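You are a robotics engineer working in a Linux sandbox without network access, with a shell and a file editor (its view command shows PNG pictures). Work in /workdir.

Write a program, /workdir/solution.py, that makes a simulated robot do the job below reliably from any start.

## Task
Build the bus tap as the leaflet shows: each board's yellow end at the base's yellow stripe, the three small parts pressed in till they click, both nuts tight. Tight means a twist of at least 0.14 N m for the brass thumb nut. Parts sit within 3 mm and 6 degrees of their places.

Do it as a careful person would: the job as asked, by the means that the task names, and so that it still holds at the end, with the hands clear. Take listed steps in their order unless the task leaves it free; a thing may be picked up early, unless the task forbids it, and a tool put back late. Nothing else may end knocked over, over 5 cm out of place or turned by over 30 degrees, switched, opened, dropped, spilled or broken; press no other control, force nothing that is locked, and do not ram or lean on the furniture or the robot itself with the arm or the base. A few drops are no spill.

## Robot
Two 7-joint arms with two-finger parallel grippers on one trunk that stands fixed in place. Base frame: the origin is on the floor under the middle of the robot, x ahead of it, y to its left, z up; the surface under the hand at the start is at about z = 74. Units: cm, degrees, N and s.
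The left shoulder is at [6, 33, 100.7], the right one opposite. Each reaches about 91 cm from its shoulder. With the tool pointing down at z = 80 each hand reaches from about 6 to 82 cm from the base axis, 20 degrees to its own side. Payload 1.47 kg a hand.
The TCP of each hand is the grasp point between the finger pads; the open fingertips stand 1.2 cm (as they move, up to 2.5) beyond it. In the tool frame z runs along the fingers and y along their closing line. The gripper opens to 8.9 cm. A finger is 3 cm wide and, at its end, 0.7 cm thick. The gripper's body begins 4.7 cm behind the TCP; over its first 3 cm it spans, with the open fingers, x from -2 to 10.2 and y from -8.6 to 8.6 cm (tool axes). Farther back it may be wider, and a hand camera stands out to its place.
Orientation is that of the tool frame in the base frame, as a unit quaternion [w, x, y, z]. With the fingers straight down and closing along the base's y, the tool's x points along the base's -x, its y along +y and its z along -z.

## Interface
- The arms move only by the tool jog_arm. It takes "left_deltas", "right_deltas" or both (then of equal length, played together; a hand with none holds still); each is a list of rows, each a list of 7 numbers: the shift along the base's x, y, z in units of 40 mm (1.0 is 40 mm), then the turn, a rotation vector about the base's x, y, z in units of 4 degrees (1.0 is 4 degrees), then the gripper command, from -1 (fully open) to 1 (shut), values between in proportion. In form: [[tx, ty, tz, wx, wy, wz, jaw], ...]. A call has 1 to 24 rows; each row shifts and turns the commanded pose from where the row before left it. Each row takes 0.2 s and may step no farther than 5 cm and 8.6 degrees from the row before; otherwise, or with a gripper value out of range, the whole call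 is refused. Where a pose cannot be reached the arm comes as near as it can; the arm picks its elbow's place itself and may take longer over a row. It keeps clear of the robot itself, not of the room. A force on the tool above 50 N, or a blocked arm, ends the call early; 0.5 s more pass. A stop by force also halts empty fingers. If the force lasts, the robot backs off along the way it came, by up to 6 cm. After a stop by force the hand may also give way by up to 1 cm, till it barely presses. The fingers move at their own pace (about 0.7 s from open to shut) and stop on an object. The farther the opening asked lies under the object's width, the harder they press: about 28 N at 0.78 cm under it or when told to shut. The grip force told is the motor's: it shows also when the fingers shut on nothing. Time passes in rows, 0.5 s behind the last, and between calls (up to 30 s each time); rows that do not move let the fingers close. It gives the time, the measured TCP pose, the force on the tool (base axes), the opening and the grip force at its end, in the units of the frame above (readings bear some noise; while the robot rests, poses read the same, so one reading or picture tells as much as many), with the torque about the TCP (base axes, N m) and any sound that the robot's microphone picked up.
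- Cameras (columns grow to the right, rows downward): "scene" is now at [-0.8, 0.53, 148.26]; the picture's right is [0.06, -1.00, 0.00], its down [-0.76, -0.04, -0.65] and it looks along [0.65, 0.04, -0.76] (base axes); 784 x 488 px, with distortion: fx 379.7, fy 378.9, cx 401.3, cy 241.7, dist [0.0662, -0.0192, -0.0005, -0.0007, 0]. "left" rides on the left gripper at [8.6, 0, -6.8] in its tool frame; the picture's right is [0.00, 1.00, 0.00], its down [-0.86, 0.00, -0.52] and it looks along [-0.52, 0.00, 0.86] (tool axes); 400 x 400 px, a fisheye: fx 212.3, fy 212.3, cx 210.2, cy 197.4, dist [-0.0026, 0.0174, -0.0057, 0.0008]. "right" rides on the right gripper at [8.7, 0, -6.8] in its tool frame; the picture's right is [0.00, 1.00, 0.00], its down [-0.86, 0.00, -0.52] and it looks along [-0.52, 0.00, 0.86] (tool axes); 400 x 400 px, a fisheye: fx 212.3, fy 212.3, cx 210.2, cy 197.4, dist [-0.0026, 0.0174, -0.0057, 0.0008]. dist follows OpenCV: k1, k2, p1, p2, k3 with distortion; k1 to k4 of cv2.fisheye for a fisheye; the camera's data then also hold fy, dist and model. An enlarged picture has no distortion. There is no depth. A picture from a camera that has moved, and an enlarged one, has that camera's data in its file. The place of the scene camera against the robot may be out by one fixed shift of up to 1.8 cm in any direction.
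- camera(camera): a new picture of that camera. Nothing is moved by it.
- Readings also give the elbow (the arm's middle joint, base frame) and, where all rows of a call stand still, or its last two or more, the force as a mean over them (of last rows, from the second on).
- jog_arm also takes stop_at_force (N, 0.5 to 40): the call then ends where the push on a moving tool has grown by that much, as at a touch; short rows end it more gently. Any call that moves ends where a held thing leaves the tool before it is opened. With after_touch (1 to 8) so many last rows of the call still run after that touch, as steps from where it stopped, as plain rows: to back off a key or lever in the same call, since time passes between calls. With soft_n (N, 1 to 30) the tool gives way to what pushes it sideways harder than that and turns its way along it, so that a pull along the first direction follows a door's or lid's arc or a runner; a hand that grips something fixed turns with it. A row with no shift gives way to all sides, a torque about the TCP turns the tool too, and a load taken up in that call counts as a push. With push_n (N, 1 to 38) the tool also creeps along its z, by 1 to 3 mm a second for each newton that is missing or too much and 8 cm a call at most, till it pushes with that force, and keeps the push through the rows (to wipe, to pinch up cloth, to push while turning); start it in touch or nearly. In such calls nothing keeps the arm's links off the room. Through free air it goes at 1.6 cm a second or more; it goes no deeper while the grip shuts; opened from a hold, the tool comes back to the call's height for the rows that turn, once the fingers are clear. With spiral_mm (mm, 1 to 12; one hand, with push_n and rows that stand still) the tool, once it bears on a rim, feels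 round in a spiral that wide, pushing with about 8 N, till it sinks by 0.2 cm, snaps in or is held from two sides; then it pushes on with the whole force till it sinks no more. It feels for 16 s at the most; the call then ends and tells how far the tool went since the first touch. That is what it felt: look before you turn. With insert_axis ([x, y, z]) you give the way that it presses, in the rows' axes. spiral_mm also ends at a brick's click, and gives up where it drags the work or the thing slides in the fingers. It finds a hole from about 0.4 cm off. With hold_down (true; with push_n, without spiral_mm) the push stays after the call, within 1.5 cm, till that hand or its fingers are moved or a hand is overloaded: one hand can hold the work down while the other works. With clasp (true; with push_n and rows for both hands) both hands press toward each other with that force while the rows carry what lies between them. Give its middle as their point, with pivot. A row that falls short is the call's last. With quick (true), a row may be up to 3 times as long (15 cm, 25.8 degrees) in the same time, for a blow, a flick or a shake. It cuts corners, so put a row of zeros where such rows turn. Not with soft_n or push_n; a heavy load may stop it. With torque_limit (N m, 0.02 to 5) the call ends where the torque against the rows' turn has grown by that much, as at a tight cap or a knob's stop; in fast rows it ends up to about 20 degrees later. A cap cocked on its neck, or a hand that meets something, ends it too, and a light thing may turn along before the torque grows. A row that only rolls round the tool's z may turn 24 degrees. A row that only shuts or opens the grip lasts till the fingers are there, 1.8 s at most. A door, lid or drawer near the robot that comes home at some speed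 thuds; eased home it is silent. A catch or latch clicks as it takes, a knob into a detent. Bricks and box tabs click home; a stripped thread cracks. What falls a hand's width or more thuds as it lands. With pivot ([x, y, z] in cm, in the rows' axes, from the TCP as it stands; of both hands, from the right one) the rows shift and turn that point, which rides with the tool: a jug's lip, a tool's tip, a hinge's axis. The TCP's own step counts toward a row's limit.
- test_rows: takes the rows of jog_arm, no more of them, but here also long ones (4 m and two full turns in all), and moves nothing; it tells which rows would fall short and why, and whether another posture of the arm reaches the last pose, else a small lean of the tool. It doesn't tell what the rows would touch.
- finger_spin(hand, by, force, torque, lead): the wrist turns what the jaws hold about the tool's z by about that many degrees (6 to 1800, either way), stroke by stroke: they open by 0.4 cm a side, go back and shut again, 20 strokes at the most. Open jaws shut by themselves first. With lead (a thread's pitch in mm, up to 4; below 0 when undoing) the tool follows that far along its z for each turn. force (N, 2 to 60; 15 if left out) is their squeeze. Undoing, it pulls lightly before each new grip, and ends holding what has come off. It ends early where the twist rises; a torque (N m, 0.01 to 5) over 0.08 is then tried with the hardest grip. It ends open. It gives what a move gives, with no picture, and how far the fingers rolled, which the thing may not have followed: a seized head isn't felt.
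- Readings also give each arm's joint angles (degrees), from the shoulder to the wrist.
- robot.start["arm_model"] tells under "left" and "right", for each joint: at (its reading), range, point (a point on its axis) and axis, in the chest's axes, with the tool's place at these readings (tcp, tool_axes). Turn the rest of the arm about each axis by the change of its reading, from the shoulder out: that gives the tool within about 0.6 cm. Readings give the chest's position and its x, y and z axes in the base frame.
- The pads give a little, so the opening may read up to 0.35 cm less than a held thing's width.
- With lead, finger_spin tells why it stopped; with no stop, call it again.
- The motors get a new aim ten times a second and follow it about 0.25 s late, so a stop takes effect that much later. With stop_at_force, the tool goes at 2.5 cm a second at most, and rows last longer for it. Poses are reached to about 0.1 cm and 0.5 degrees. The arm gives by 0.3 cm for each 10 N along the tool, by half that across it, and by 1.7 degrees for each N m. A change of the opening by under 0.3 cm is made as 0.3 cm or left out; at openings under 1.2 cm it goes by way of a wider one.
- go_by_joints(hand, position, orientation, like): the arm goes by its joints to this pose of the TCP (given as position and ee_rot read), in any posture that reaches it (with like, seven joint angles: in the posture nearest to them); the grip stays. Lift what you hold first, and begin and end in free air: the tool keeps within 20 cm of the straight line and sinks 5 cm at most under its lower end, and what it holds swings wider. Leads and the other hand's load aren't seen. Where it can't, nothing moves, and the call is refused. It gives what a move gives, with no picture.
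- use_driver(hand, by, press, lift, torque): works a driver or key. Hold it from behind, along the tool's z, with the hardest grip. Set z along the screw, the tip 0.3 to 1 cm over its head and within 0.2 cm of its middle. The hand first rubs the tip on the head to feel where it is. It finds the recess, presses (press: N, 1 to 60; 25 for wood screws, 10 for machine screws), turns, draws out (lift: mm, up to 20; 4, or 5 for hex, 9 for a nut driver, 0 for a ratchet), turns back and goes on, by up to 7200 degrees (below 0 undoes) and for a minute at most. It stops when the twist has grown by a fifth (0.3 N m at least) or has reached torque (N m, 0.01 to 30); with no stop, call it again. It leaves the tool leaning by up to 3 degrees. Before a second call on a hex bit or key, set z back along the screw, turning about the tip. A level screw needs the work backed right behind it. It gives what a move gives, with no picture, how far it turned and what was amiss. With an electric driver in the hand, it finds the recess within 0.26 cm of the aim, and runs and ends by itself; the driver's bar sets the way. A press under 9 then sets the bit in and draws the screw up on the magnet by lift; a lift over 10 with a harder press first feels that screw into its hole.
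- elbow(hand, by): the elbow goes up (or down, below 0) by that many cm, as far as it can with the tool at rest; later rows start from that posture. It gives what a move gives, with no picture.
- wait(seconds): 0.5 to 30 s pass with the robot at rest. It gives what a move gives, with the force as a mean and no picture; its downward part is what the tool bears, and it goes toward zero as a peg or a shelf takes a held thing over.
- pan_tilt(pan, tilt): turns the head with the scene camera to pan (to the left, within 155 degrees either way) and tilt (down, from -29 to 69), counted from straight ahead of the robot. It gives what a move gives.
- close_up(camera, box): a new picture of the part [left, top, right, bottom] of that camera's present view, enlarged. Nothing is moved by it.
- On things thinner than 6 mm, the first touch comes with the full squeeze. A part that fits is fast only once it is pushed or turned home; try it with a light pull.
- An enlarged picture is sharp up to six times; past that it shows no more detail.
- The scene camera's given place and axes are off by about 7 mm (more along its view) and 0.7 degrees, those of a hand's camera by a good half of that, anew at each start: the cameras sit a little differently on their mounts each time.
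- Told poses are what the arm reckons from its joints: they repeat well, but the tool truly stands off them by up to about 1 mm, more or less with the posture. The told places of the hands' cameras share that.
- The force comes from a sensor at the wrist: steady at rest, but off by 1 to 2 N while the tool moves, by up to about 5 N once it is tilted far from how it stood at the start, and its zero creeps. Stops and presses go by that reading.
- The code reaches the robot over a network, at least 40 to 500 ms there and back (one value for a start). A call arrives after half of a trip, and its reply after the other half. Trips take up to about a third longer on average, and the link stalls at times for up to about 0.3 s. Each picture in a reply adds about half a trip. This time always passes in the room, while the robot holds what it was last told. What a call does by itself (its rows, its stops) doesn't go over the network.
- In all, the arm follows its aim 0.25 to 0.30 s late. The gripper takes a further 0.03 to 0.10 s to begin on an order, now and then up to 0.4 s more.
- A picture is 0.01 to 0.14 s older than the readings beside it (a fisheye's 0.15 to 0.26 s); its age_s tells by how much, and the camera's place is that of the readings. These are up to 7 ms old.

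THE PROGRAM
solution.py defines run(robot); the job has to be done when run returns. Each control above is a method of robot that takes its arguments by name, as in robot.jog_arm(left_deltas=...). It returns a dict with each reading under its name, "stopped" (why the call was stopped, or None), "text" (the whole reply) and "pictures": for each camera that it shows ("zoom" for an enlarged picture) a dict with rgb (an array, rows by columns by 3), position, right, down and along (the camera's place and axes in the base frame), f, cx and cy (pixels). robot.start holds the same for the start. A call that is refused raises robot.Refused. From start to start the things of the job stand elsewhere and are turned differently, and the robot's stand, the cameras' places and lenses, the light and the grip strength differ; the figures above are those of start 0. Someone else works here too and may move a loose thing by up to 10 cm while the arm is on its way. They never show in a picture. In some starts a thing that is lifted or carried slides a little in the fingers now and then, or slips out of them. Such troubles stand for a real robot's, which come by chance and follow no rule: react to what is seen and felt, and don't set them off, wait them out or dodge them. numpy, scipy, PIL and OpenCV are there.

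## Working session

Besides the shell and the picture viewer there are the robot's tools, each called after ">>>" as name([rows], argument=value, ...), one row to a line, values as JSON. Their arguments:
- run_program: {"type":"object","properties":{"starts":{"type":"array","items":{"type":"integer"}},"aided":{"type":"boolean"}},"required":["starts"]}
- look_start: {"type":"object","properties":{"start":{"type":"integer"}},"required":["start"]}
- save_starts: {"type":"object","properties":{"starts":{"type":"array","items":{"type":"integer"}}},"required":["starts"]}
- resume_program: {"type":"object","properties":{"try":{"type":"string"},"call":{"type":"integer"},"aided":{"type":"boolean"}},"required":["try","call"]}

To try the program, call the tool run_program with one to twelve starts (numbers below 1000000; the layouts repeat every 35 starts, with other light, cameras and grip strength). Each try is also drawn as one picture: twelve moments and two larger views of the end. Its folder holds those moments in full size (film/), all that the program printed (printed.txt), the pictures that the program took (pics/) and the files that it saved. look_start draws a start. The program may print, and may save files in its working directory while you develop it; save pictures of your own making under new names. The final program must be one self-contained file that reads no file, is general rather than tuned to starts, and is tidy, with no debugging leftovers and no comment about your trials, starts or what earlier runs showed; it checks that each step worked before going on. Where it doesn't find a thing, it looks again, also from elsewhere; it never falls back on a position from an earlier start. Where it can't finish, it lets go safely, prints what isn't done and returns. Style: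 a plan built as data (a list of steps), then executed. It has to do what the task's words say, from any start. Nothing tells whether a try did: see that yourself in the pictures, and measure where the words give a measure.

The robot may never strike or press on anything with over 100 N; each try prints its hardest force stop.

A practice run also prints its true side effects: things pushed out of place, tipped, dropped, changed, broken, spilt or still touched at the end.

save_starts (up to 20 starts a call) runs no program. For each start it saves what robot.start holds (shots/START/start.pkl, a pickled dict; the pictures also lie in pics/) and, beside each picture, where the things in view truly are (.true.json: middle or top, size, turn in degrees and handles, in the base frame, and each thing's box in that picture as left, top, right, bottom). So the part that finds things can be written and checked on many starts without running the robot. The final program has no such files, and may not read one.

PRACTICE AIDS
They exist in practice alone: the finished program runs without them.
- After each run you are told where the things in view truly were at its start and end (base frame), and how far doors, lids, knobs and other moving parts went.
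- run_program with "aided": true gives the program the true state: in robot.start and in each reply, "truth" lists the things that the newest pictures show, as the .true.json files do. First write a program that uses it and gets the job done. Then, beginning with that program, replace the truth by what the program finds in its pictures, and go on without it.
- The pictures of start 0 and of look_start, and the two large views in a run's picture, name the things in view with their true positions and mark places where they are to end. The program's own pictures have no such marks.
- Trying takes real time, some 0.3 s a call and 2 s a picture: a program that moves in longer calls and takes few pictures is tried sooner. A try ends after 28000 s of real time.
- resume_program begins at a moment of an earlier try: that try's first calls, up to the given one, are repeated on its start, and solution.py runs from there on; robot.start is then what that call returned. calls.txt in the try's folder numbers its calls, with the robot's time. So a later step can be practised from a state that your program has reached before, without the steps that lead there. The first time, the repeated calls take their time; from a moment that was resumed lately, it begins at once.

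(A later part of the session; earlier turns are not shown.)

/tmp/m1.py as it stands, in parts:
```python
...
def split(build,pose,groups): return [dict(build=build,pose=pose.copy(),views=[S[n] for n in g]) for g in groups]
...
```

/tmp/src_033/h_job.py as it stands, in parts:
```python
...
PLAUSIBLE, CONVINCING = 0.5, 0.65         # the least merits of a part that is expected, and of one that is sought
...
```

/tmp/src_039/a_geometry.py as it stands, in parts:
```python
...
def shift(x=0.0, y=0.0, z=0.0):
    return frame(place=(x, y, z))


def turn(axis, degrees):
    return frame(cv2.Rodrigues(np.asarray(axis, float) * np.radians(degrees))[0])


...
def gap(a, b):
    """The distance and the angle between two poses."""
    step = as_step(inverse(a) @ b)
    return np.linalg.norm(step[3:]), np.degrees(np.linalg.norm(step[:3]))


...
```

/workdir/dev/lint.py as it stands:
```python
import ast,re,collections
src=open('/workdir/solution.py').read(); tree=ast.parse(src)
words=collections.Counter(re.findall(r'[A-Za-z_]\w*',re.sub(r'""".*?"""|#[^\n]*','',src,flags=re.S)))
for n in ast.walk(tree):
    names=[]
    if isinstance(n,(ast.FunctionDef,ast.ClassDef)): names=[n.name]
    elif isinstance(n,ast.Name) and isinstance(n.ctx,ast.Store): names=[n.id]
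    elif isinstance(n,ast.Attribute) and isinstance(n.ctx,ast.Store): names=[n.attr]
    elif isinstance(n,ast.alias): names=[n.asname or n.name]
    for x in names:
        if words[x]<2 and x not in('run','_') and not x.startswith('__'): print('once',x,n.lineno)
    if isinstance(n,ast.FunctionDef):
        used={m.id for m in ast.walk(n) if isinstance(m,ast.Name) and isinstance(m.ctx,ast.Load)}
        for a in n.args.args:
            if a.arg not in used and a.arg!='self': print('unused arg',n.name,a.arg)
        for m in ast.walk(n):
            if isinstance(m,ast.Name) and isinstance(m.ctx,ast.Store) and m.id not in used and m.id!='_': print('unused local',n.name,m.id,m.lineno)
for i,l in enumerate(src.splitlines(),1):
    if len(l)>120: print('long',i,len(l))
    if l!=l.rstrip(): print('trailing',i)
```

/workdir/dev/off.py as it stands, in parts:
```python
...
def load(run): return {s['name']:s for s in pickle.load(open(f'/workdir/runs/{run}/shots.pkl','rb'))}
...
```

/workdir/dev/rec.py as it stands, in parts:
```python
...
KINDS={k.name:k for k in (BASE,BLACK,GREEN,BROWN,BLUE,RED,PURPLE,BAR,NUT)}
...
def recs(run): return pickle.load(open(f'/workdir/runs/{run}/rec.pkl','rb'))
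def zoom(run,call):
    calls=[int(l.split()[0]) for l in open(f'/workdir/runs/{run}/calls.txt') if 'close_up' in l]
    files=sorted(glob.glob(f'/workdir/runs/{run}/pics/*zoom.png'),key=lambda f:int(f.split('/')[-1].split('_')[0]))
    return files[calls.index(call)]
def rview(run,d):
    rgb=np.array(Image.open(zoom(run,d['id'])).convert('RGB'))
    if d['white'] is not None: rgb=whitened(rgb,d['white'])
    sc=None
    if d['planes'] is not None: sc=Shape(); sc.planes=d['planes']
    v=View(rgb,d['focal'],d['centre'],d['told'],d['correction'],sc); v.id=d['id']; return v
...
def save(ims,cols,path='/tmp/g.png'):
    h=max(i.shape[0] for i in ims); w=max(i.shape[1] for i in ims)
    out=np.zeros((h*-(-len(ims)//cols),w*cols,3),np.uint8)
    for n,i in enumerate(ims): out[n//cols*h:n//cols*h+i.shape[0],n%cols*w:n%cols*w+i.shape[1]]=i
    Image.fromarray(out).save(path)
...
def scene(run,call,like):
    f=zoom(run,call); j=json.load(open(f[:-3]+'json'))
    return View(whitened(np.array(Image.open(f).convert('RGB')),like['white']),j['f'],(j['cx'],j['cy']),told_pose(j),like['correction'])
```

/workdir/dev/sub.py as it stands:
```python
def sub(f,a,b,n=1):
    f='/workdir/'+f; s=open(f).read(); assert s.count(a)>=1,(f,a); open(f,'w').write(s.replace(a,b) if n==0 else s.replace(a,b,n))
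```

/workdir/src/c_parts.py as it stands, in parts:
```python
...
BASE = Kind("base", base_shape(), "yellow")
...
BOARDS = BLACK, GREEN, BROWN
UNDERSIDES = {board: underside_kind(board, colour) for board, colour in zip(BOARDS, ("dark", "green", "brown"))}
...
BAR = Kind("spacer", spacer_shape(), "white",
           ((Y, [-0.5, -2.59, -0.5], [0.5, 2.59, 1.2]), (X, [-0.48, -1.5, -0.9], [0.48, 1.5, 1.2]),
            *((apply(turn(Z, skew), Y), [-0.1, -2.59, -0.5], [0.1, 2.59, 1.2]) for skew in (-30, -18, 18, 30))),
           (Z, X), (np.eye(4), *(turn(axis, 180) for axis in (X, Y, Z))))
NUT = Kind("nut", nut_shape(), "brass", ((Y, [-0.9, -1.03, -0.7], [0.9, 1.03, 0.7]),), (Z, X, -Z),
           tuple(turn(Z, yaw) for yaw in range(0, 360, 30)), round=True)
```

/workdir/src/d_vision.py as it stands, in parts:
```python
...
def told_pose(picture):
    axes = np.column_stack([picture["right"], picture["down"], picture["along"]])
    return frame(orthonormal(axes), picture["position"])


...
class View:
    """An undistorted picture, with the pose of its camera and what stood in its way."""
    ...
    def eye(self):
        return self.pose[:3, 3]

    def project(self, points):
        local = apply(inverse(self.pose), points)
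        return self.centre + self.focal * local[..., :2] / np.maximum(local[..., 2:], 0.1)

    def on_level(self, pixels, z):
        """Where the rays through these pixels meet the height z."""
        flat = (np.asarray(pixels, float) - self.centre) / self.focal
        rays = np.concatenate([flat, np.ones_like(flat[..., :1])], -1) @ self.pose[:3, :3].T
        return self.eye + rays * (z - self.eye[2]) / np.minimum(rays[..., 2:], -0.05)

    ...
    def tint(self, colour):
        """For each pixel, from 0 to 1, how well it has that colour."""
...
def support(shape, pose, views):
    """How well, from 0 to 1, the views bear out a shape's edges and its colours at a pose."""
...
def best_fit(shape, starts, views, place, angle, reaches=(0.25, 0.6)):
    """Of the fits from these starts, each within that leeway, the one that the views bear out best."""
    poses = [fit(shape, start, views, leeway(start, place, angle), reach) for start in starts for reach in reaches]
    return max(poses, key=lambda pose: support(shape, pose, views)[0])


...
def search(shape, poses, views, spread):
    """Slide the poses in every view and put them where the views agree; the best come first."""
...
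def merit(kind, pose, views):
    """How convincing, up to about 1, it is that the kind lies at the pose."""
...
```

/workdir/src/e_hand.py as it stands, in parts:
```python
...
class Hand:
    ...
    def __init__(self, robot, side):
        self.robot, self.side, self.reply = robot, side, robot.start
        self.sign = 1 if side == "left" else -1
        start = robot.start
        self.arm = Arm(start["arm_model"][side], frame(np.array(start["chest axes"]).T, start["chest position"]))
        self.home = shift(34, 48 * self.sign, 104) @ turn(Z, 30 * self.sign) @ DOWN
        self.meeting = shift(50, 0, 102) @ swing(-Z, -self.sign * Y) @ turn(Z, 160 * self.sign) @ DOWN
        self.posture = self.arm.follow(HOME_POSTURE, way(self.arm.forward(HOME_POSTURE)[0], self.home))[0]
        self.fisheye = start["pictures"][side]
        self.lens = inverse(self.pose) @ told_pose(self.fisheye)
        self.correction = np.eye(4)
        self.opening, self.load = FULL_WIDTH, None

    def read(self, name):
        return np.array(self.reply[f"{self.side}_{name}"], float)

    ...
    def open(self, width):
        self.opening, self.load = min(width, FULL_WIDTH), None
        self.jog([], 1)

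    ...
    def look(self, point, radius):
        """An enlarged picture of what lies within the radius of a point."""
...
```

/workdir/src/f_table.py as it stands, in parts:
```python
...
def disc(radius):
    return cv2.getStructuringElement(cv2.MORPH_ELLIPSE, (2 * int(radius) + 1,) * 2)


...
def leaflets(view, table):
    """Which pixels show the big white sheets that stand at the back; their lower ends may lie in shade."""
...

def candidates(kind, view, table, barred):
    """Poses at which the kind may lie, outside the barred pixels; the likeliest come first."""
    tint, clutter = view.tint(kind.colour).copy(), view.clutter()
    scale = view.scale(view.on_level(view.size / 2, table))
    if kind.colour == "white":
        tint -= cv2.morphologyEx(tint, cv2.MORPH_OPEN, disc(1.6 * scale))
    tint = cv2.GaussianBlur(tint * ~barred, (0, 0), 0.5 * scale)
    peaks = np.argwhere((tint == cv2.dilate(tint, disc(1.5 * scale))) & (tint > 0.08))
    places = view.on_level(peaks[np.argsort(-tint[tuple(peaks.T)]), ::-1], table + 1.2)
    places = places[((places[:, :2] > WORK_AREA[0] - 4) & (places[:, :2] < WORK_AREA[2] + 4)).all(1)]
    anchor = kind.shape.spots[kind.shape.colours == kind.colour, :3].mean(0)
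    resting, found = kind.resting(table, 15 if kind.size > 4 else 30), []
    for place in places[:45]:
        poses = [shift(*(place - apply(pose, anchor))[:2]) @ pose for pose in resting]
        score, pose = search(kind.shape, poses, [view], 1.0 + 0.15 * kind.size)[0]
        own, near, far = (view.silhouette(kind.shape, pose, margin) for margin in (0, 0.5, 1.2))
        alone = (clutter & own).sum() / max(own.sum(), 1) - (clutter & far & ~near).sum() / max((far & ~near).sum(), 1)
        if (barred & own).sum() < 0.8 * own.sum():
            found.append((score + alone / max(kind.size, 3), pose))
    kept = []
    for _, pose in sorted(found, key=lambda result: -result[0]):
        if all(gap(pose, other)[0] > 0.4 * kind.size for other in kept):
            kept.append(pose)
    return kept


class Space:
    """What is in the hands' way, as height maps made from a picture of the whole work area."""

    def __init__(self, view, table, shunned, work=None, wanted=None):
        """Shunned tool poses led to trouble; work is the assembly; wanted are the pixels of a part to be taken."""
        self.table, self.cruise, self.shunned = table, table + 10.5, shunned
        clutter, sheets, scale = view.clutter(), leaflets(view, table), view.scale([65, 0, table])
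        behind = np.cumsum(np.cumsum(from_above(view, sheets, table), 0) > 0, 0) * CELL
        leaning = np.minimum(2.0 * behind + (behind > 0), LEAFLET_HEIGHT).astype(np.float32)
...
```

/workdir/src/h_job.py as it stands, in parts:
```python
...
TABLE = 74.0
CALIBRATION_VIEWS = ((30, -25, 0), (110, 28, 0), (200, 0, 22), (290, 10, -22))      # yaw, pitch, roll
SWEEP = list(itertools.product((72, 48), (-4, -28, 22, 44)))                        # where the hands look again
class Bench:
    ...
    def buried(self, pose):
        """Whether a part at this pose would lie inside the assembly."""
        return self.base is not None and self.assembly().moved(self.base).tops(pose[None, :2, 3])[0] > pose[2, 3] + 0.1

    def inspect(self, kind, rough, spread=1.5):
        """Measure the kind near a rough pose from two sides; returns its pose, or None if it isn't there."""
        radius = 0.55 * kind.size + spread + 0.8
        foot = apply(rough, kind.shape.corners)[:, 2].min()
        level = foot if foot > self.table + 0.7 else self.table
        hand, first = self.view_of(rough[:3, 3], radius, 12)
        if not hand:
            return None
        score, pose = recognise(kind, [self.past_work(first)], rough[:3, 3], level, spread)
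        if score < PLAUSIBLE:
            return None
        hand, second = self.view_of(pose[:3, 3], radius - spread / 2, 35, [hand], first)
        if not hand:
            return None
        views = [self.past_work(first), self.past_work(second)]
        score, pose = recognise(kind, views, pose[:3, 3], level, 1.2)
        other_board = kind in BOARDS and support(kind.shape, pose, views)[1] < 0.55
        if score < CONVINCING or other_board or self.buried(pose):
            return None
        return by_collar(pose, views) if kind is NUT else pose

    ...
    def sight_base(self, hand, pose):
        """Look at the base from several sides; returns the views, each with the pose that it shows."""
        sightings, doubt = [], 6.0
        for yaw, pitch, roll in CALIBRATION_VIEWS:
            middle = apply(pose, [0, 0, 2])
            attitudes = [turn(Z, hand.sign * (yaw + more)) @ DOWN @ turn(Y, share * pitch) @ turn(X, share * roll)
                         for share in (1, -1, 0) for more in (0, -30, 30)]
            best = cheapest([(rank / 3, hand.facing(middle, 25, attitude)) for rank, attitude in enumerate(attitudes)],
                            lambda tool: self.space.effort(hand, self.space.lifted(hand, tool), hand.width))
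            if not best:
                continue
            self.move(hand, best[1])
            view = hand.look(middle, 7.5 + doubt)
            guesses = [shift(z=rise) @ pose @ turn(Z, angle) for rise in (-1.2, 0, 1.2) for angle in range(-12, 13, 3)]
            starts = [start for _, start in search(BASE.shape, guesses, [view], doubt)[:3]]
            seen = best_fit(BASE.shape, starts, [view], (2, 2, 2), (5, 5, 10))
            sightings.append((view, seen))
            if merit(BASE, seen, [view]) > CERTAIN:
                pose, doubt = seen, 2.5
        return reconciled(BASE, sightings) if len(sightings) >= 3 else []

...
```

View /workdir/runs/040_start318/film.png

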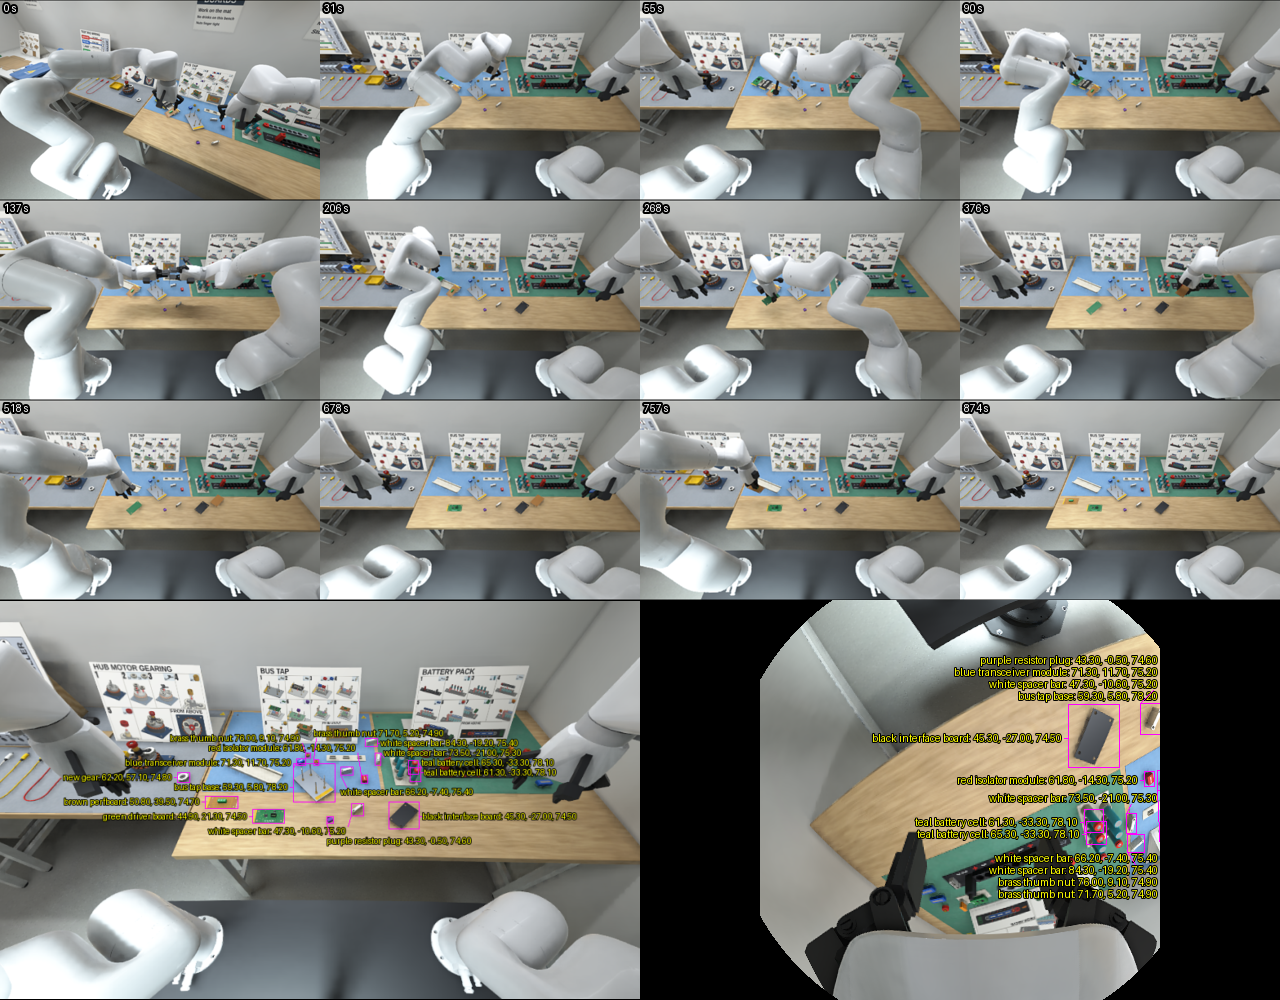

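```bash
cd /workdir; grep -n "close_up" runs/040_start318/calls.txt | sed -n '28,46p' | tr '\n' ';'; cat > /tmp/a.py <<'E'
exec(open('/workdir/dev/rec.py').read())
np.set_printoptions(precision=2,suppress=True,linewidth=200)
run='040_start318'
R=recs(run)
like=[r for r in R if r['what']=='recognise' and r['views'][0]['id']==231][0]['views'][0]
v=scene(run,175,like)
pose=shift(45.5,-27.2,75.15)@turn(Z,135)
px=v.project(pose[:3,3]).astype(int); print(px, v.hsv[px[1],px[0]], v.level, v.rgb[px[1],px[0]])
ims=[v.rgb, np.dstack([(v.tint('dark')*255).astype(np.uint8)]*3), np.dstack([(v.tint('brown')*255).astype(np.uint8)]*3)]
j=json.load(open(zoom(run,214)[:-3]+'json'))
h=View(np.array(Image.open(zoom(run,214)).convert('RGB')),j['f'],(j['cx'],j['cy']),told_pose(j),np.eye(4))
px=h.project(pose[:3,3]).astype(int); print(px, h.hsv[px[1],px[0]], h.level)
ims.append(np.hstack([h.rgb[:,:392],np.dstack([(h.tint('dark')*255).astype(np.uint8)]*3)[:,:392]]))
save(ims,2)
E
python3 /tmp/a.py
```

```text
178:178 403.2 s close_up;181:181 412.3 s close_up;182:182 412.9 s close_up;185:185 418.3 s close_up;188:188 423.8 s close_up;191:191 429.7 s close_up;195:195 437.7 s close_up;198:198 445.0 s close_up;203:203 457.7 s close_up;206:206 465.7 s close_up;211:211 477.4 s close_up;214:214 483.2 s close_up;219:219 492.5 s close_up;222:222 499.0 s close_up;225:225 504.4 s close_up;228:228 509.6 s close_up;231:231 514.6 s close_up;234:234 518.7 s close_up;237:237 525.1 s close_up;[607 303] [222.58   0.1    0.23] 0.7503063678741455 [53 54 58]
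[179 196] [209.26   0.07   0.28] 0.6529436111450195
```

View /tmp/g.png

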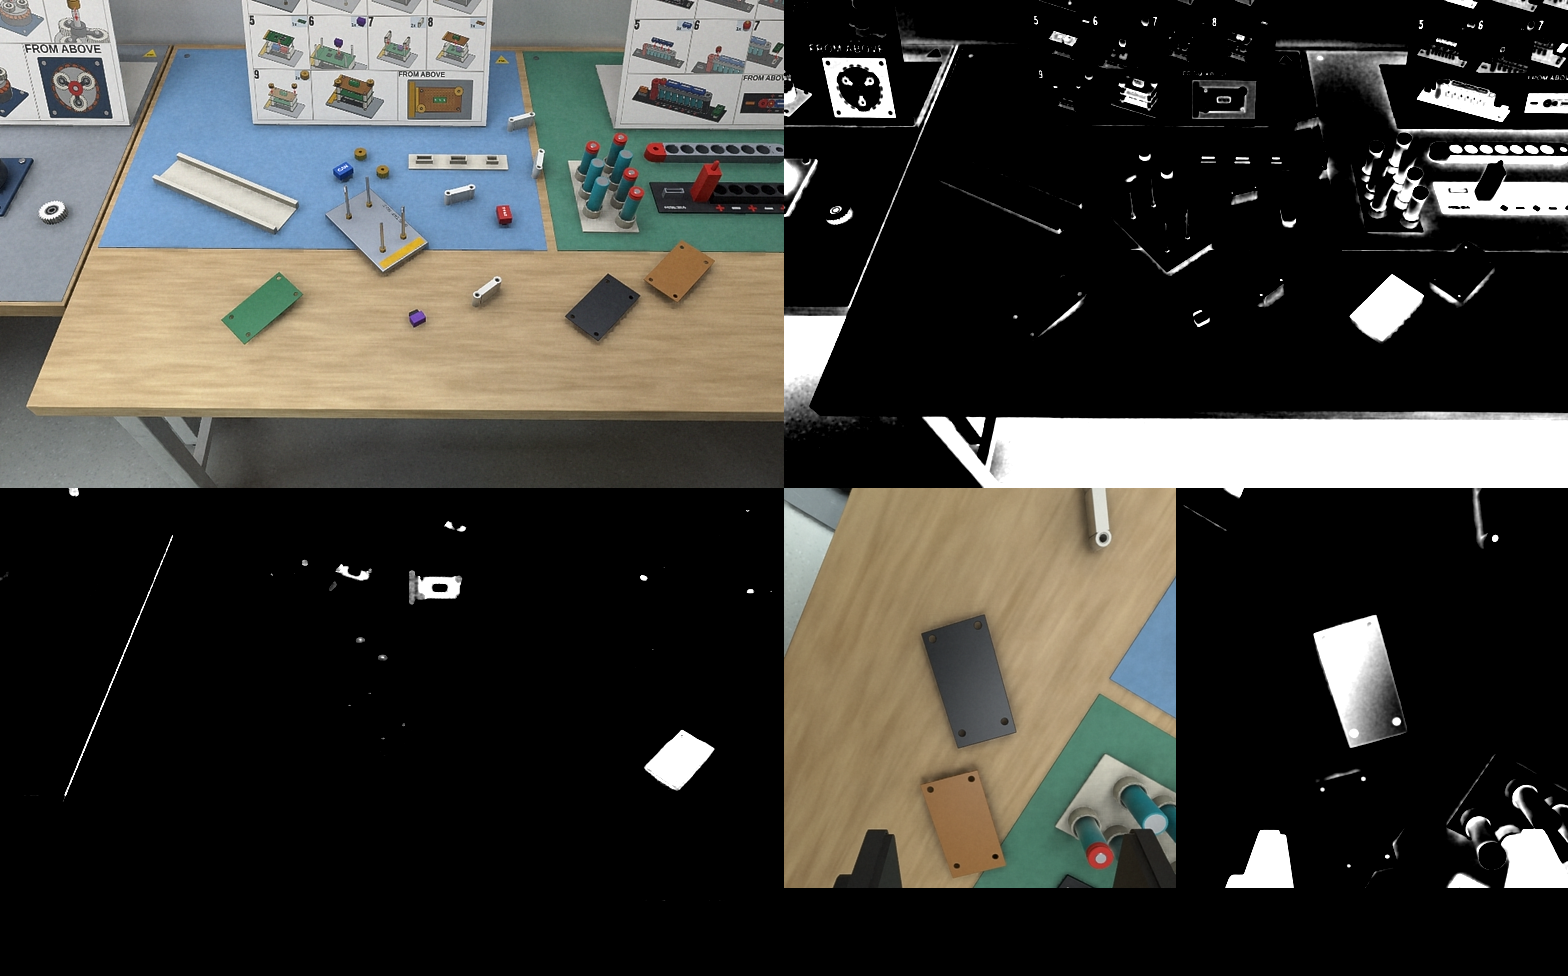

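```bash
cd /workdir; python3 - <<'E'
exec(open('/workdir/dev/sub.py').read())
s=open('src/f_table.py').read(); i=s.index('def candidates'); j=s.index('class Space'); open('/tmp/oldcand.py','w').write(s[i:j].replace('def candidates','def old_candidates'))
sub('src/f_table.py','''    peaks = np.argwhere((tint == cv2.dilate(tint, disc(1.5 * scale))) & (tint > 0.08))
    places = view.on_level(peaks[np.argsort(-tint[tuple(peaks.T)]), ::-1], table + 1.2)
''','''    summits = (tint > cv2.dilate(tint, disc(1.5 * scale)) - 0.001) & (tint > 0.08)
    peaks = cv2.connectedComponentsWithStats(summits.astype(np.uint8))[3][1:]
    places = view.on_level(peaks[np.argsort(-tint[tuple(peaks.astype(int).T[::-1])])], table + 1.2)
''')
sub('src/e_hand.py','shift(50, 0, 102)','shift(52, 0, 94)')
E
cat > /tmp/a.py <<'E'
exec(open('/workdir/dev/rec.py').read()); exec(open('/tmp/oldcand.py').read())
np.set_printoptions(precision=1,suppress=True,linewidth=200)
from multiprocessing import Pool
def job(run):
    R=recs(run); out=[]
    rs=[r for r in R if r['what']=='recognise' and r['views'][0]['white'] is not None]
    like=rs[0]['views'][0]
    calls=[int(l.split()[0]) for l in open(f'/workdir/runs/{run}/calls.txt') if 'close_up' in l]
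    v=scene(run,calls[0],like); bar=leaflets(v,74.15)
    for k in KINDS.values():
        a=old_candidates(k,v,74.15,bar); b=candidates(k,v,74.15,bar)
        n={BAR:4,NUT:2}.get(k,1)
        ranks=[next((j for j,q in enumerate(b) if gap(p,q)[0]<1.0),None) for p in a[:n]]
        if any(r is None or r>=n for r in ranks): out.append((run,k.name,ranks,[p[:2,3] for p in a[:n]],[p[:2,3] for p in b[:n]]))
    return out
runs=[d.split('/')[-1] for d in sorted(glob.glob('/workdir/runs/03[89]_*'))]
with Pool(8) as p:
    for o in p.map(job,runs):
        for x in o: print(x)
run='040_start318'; R=recs(run)
like=[r for r in R if r['what']=='recognise' and r['views'][0]['id']==231][0]['views'][0]
v=scene(run,175,like)
for k in UNDERSIDES.values(): print(k.name,[p[:2,3] for p in candidates(k,v,74.17,leaflets(v,74.17))[:4]])
E
nproc; time OMP_NUM_THREADS=1 python3 /tmp/a.py
```

```text
2
('038_start215', 'spacer', [1, 0, 2, 4], [array([45.9,  9.3]), array([ 70.3, -15.8]), array([68.6, -9.5]), array([57.4, -7.2])], [array([ 70.5, -15.8]), array([45.9,  9.3]), array([68.6, -9.5]), array([79.8, -9.7])])
('038_start230', 'spacer', [0, 1, 2, 5], [array([ 62.1, -17.5]), array([ 37.3, -22.5]), array([42.4,  5.9]), array([52.9,  5.3])], [array([ 62.1, -17.5]), array([ 37.3, -22.5]), array([42.4,  5.9]), array([ 54.8, -15.6])])
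('038_start243', 'spacer', [0, 1, 5, 2], [array([45.8,  1.1]), array([48.4,  0.8]), array([62.4, -1.5]), array([46.4,  7.2])], [array([45.8,  1.1]), array([48.3,  0.8]), array([46.5,  7.2]), array([ 58.8, -19.6])])
('039_start319', 'red module', [1], [array([ 71.6, -41.8])], [array([ 73.1, -15.3])])
('039_start321', 'base', [None], [array([50.4,  9.5])], [array([50.6,  8.4])])
('039_start323', 'spacer', [0, 1, 2, None], [array([ 64.9, -25.9]), array([69.5, -0.2]), array([52.3,  0.7]), array([55.6, 12.4])], [array([ 64.9, -25.9]), array([69.5, -0.2]), array([52.3,  0.7]), array([69. , -9.6])])
('039_start325', 'spacer', [0, 1, 2, None], [array([42.8, 16.3]), array([56.2, -4.2]), array([ 34.3, -15.9]), array([52.1, 22. ])], [array([42.8, 16.3]), array([56.2, -4.2]), array([ 34.4, -15.9]), array([63.8, -4.6])])
black board [array([ 45. , -26.5]), array([ 65.5, -43.4]), array([ 77.1, -48.3]), array([37.9, 51.6])]
green board [array([44.6, 21.2])]
brown board [array([ 51. , -38.3]), array([49.5, 51.9]), array([87.5, 50.2]), array([76.9, 50.1])]
real	2m20.543s
user	4m33.239s
sys	0m1.769s
```

```bash
cd /workdir; cat > /tmp/a.py <<'E'
exec(open('/workdir/dev/rec.py').read())
np.set_printoptions(precision=1,suppress=True,linewidth=200)
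from multiprocessing import Pool
def one(pose,v,spreads):
    for spread in spreads:
        guesses = [shift(z=rise) @ pose @ turn(Z, angle) for rise in (-1.2, 0, 1.2) for angle in range(-12, 13, 3)]
        starts=[s for _,s in search(BASE.shape,guesses,[v],spread)[:3]]
        pose=starts[0]
    return merit(BASE,best_fit(BASE.shape,starts,[v],(2,2,2),(5,5,10)),[v])
def job(run):
    R=[r for r in recs(run) if r['what']=='calibrate']; r=min(R,key=lambda r:r['views'][0]['id']); v=rview(run,r['views'][0]); rng=np.random.default_rng(int(run[-3:]))
    if run.startswith('040'): pass
    out=[]
    for d in (1.5,4.5):
        a=rng.uniform(0,6.28); p=r['pose']; yaw=np.degrees(np.arctan2(p[1,0],p[0,0]))
        pose=shift(p[0,3]+d*np.cos(a),p[1,3]+d*np.sin(a),75)@turn(Z,yaw+rng.uniform(-8,8))
        t=time.time(); out+=[one(pose,v,(6,)),one(pose,v,(6,2.5))]
    return run,np.round(out,2).tolist()
runs=[d.split('/')[-1] for d in sorted(glob.glob('/workdir/runs/039_*'))+glob.glob('/workdir/runs/040_*') if '039_start318' not in d]
with Pool(2) as p:
    for o in p.map(job,runs): print(o)
run='040_start318'; r=[r for r in recs(run) if r['what']=='sight_base'][0]; v=rview(run,r['views'][0]); pose=shift(63.24,5.72,75)@turn(Z,45)
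print(one(pose,v,(6,)),one(pose,v,(6,2.5)))
E
time OMP_NUM_THREADS=1 python3 /tmp/a.py
```

```text
('039_start316', [0.88, 0.89, 0.4, 0.56])
('039_start319', [0.89, 0.89, 0.69, 0.87])
('039_start321', [0.92, 0.92, 0.4, 0.92])
('039_start322', [0.94, 0.91, 0.83, 0.94])
('039_start323', [0.88, 0.88, 0.41, 0.45])
('039_start324', [0.92, 0.9, 0.51, 0.92])
('039_start325', [0.89, 0.89, 0.44, 0.71])
('039_start326', [0.91, 0.92, 0.68, 0.92])
('039_start327', [0.86, 0.72, 0.39, 0.86])
('039_start328', [0.9, 0.9, 0.52, 0.9])
('039_start330', [0.9, 0.91, 0.66, 0.91])
('040_start318', [0.94, 0.89, 0.53, 0.9])
0.43052240660350494 0.9027534036473521
real	0m7.009s
user	0m12.447s
sys	0m0.212s
```

```bash
cd /workdir; python3 - <<'E'
exec(open('/workdir/dev/sub.py').read())
sub('src/h_job.py','''            view = hand.look(middle, 7.5 + doubt)
            guesses = [shift(z=rise) @ pose @ turn(Z, angle) for rise in (-1.2, 0, 1.2) for angle in range(-12, 13, 3)]
            starts = [start for _, start in search(BASE.shape, guesses, [view], doubt)[:3]]
''','''            view, starts = hand.look(middle, 7.5 + doubt), [pose]
            for spread in (doubt, 2.5):
                guesses = [shift(z=rise) @ starts[0] @ turn(Z, angle)
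                           for rise in (-1.2, 0, 1.2) for angle in range(-12, 13, 3)]
                starts[:0] = [start for _, start in search(BASE.shape, guesses, [view], spread)[:3]]
''')
sub('src/h_job.py','((30, -25, 0), (110, 28, 0), (200, 0, 22), (290, 10, -22))','((110, 28, 0), (30, -25, 0), (290, 10, -22), (200, 0, 22))')
E
cat > /tmp/a.py <<'E'
exec(open('/workdir/dev/rec.py').read())
from multiprocessing import Pool
def one(pose,v,spreads):
    starts=[pose]
    for spread in spreads:
        guesses = [shift(z=rise) @ starts[0] @ turn(Z, angle) for rise in (-1.2, 0, 1.2) for angle in range(-12, 13, 3)]
        starts[:0]=[s for _,s in search(BASE.shape,guesses,[v],spread)[:3]]
    return merit(BASE,best_fit(BASE.shape,starts,[v],(2,2,2),(5,5,10)),[v])
def job(run):
    R=[r for r in recs(run) if r['what']=='calibrate']; r=sorted(R,key=lambda r:r['views'][0]['id'])[1]; v=rview(run,r['views'][0]); rng=np.random.default_rng(int(run[-3:]))
    out=[]
    for d in (1.5,4.5,4.5,5.5):
        a=rng.uniform(0,6.28); p=r['pose']; yaw=np.degrees(np.arctan2(p[1,0],p[0,0]))
        pose=shift(p[0,3]+d*np.cos(a),p[1,3]+d*np.sin(a),75)@turn(Z,yaw+rng.uniform(-8,8))
        out+=[one(pose,v,(6,2.5))]
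    return run,np.round(out,2).tolist()
runs=[d.split('/')[-1] for d in sorted(glob.glob('/workdir/runs/039_*'))+glob.glob('/workdir/runs/040_*') if '039_start318' not in d]
with Pool(2) as p:
    for o in p.map(job,runs): print(o)
E
time OMP_NUM_THREADS=1 python3 /tmp/a.py
```

```text
('039_start316', [0.98, 0.98, 0.98, 0.98])
('039_start319', [0.98, 0.98, 0.98, 0.98])
('039_start321', [0.98, 0.98, 0.98, 0.98])
('039_start322', [0.98, 0.98, 0.98, 0.98])
('039_start323', [0.99, 0.99, 0.99, 0.99])
('039_start324', [0.98, 0.98, 0.98, 0.98])
('039_start325', [0.98, 0.98, 0.98, 0.98])
('039_start326', [0.98, 0.98, 0.98, 0.98])
('039_start327', [0.98, 0.98, 0.98, 0.98])
('039_start328', [0.98, 0.98, 0.98, 0.98])
('039_start330', [0.98, 0.98, 0.99, 0.98])
('040_start318', [0.94, 0.94, 0.94, 0.94])
real	0m10.043s
user	0m18.995s
sys	0m0.258s
```

```bash
cd /workdir; python3 - <<'E'
exec(open('/workdir/dev/sub.py').read())
sub('src/h_job.py','''        other_board = kind in BOARDS and support(kind.shape, pose, views)[1] < 0.55
        if score < CONVINCING or other_board or self.buried(pose):''','''        wrong_colour = kind is not NUT and support(kind.shape, pose, views)[1] < 0.5
        if score < CONVINCING or wrong_colour or self.buried(pose):''')
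E
python3 dev/lint.py; dev/make.sh 0 10; rm -rf /tmp/src_041; cp -r src /tmp/src_041
```

```text
unused arg _tag m
unused arg _rec m
unused arg _cc m
unused arg _ml r
unused arg _lu m
unused arg _lu step
unused arg _lu slot
once Image 2069
once row 724
once letter 724
long 2073 130
long 2078 227
long 2091 150
long 2092 399
long 2112 332
long 2116 339
long 2121 192
long 2123 319
long 2124 181
long 2126 154
long 2127 121
long 2128 183
long 2131 242
long 2136 251
long 2140 177
long 2142 273
long 2145 215
long 2150 222
long 2180 140
long 2181 127
2164 solution.py
```

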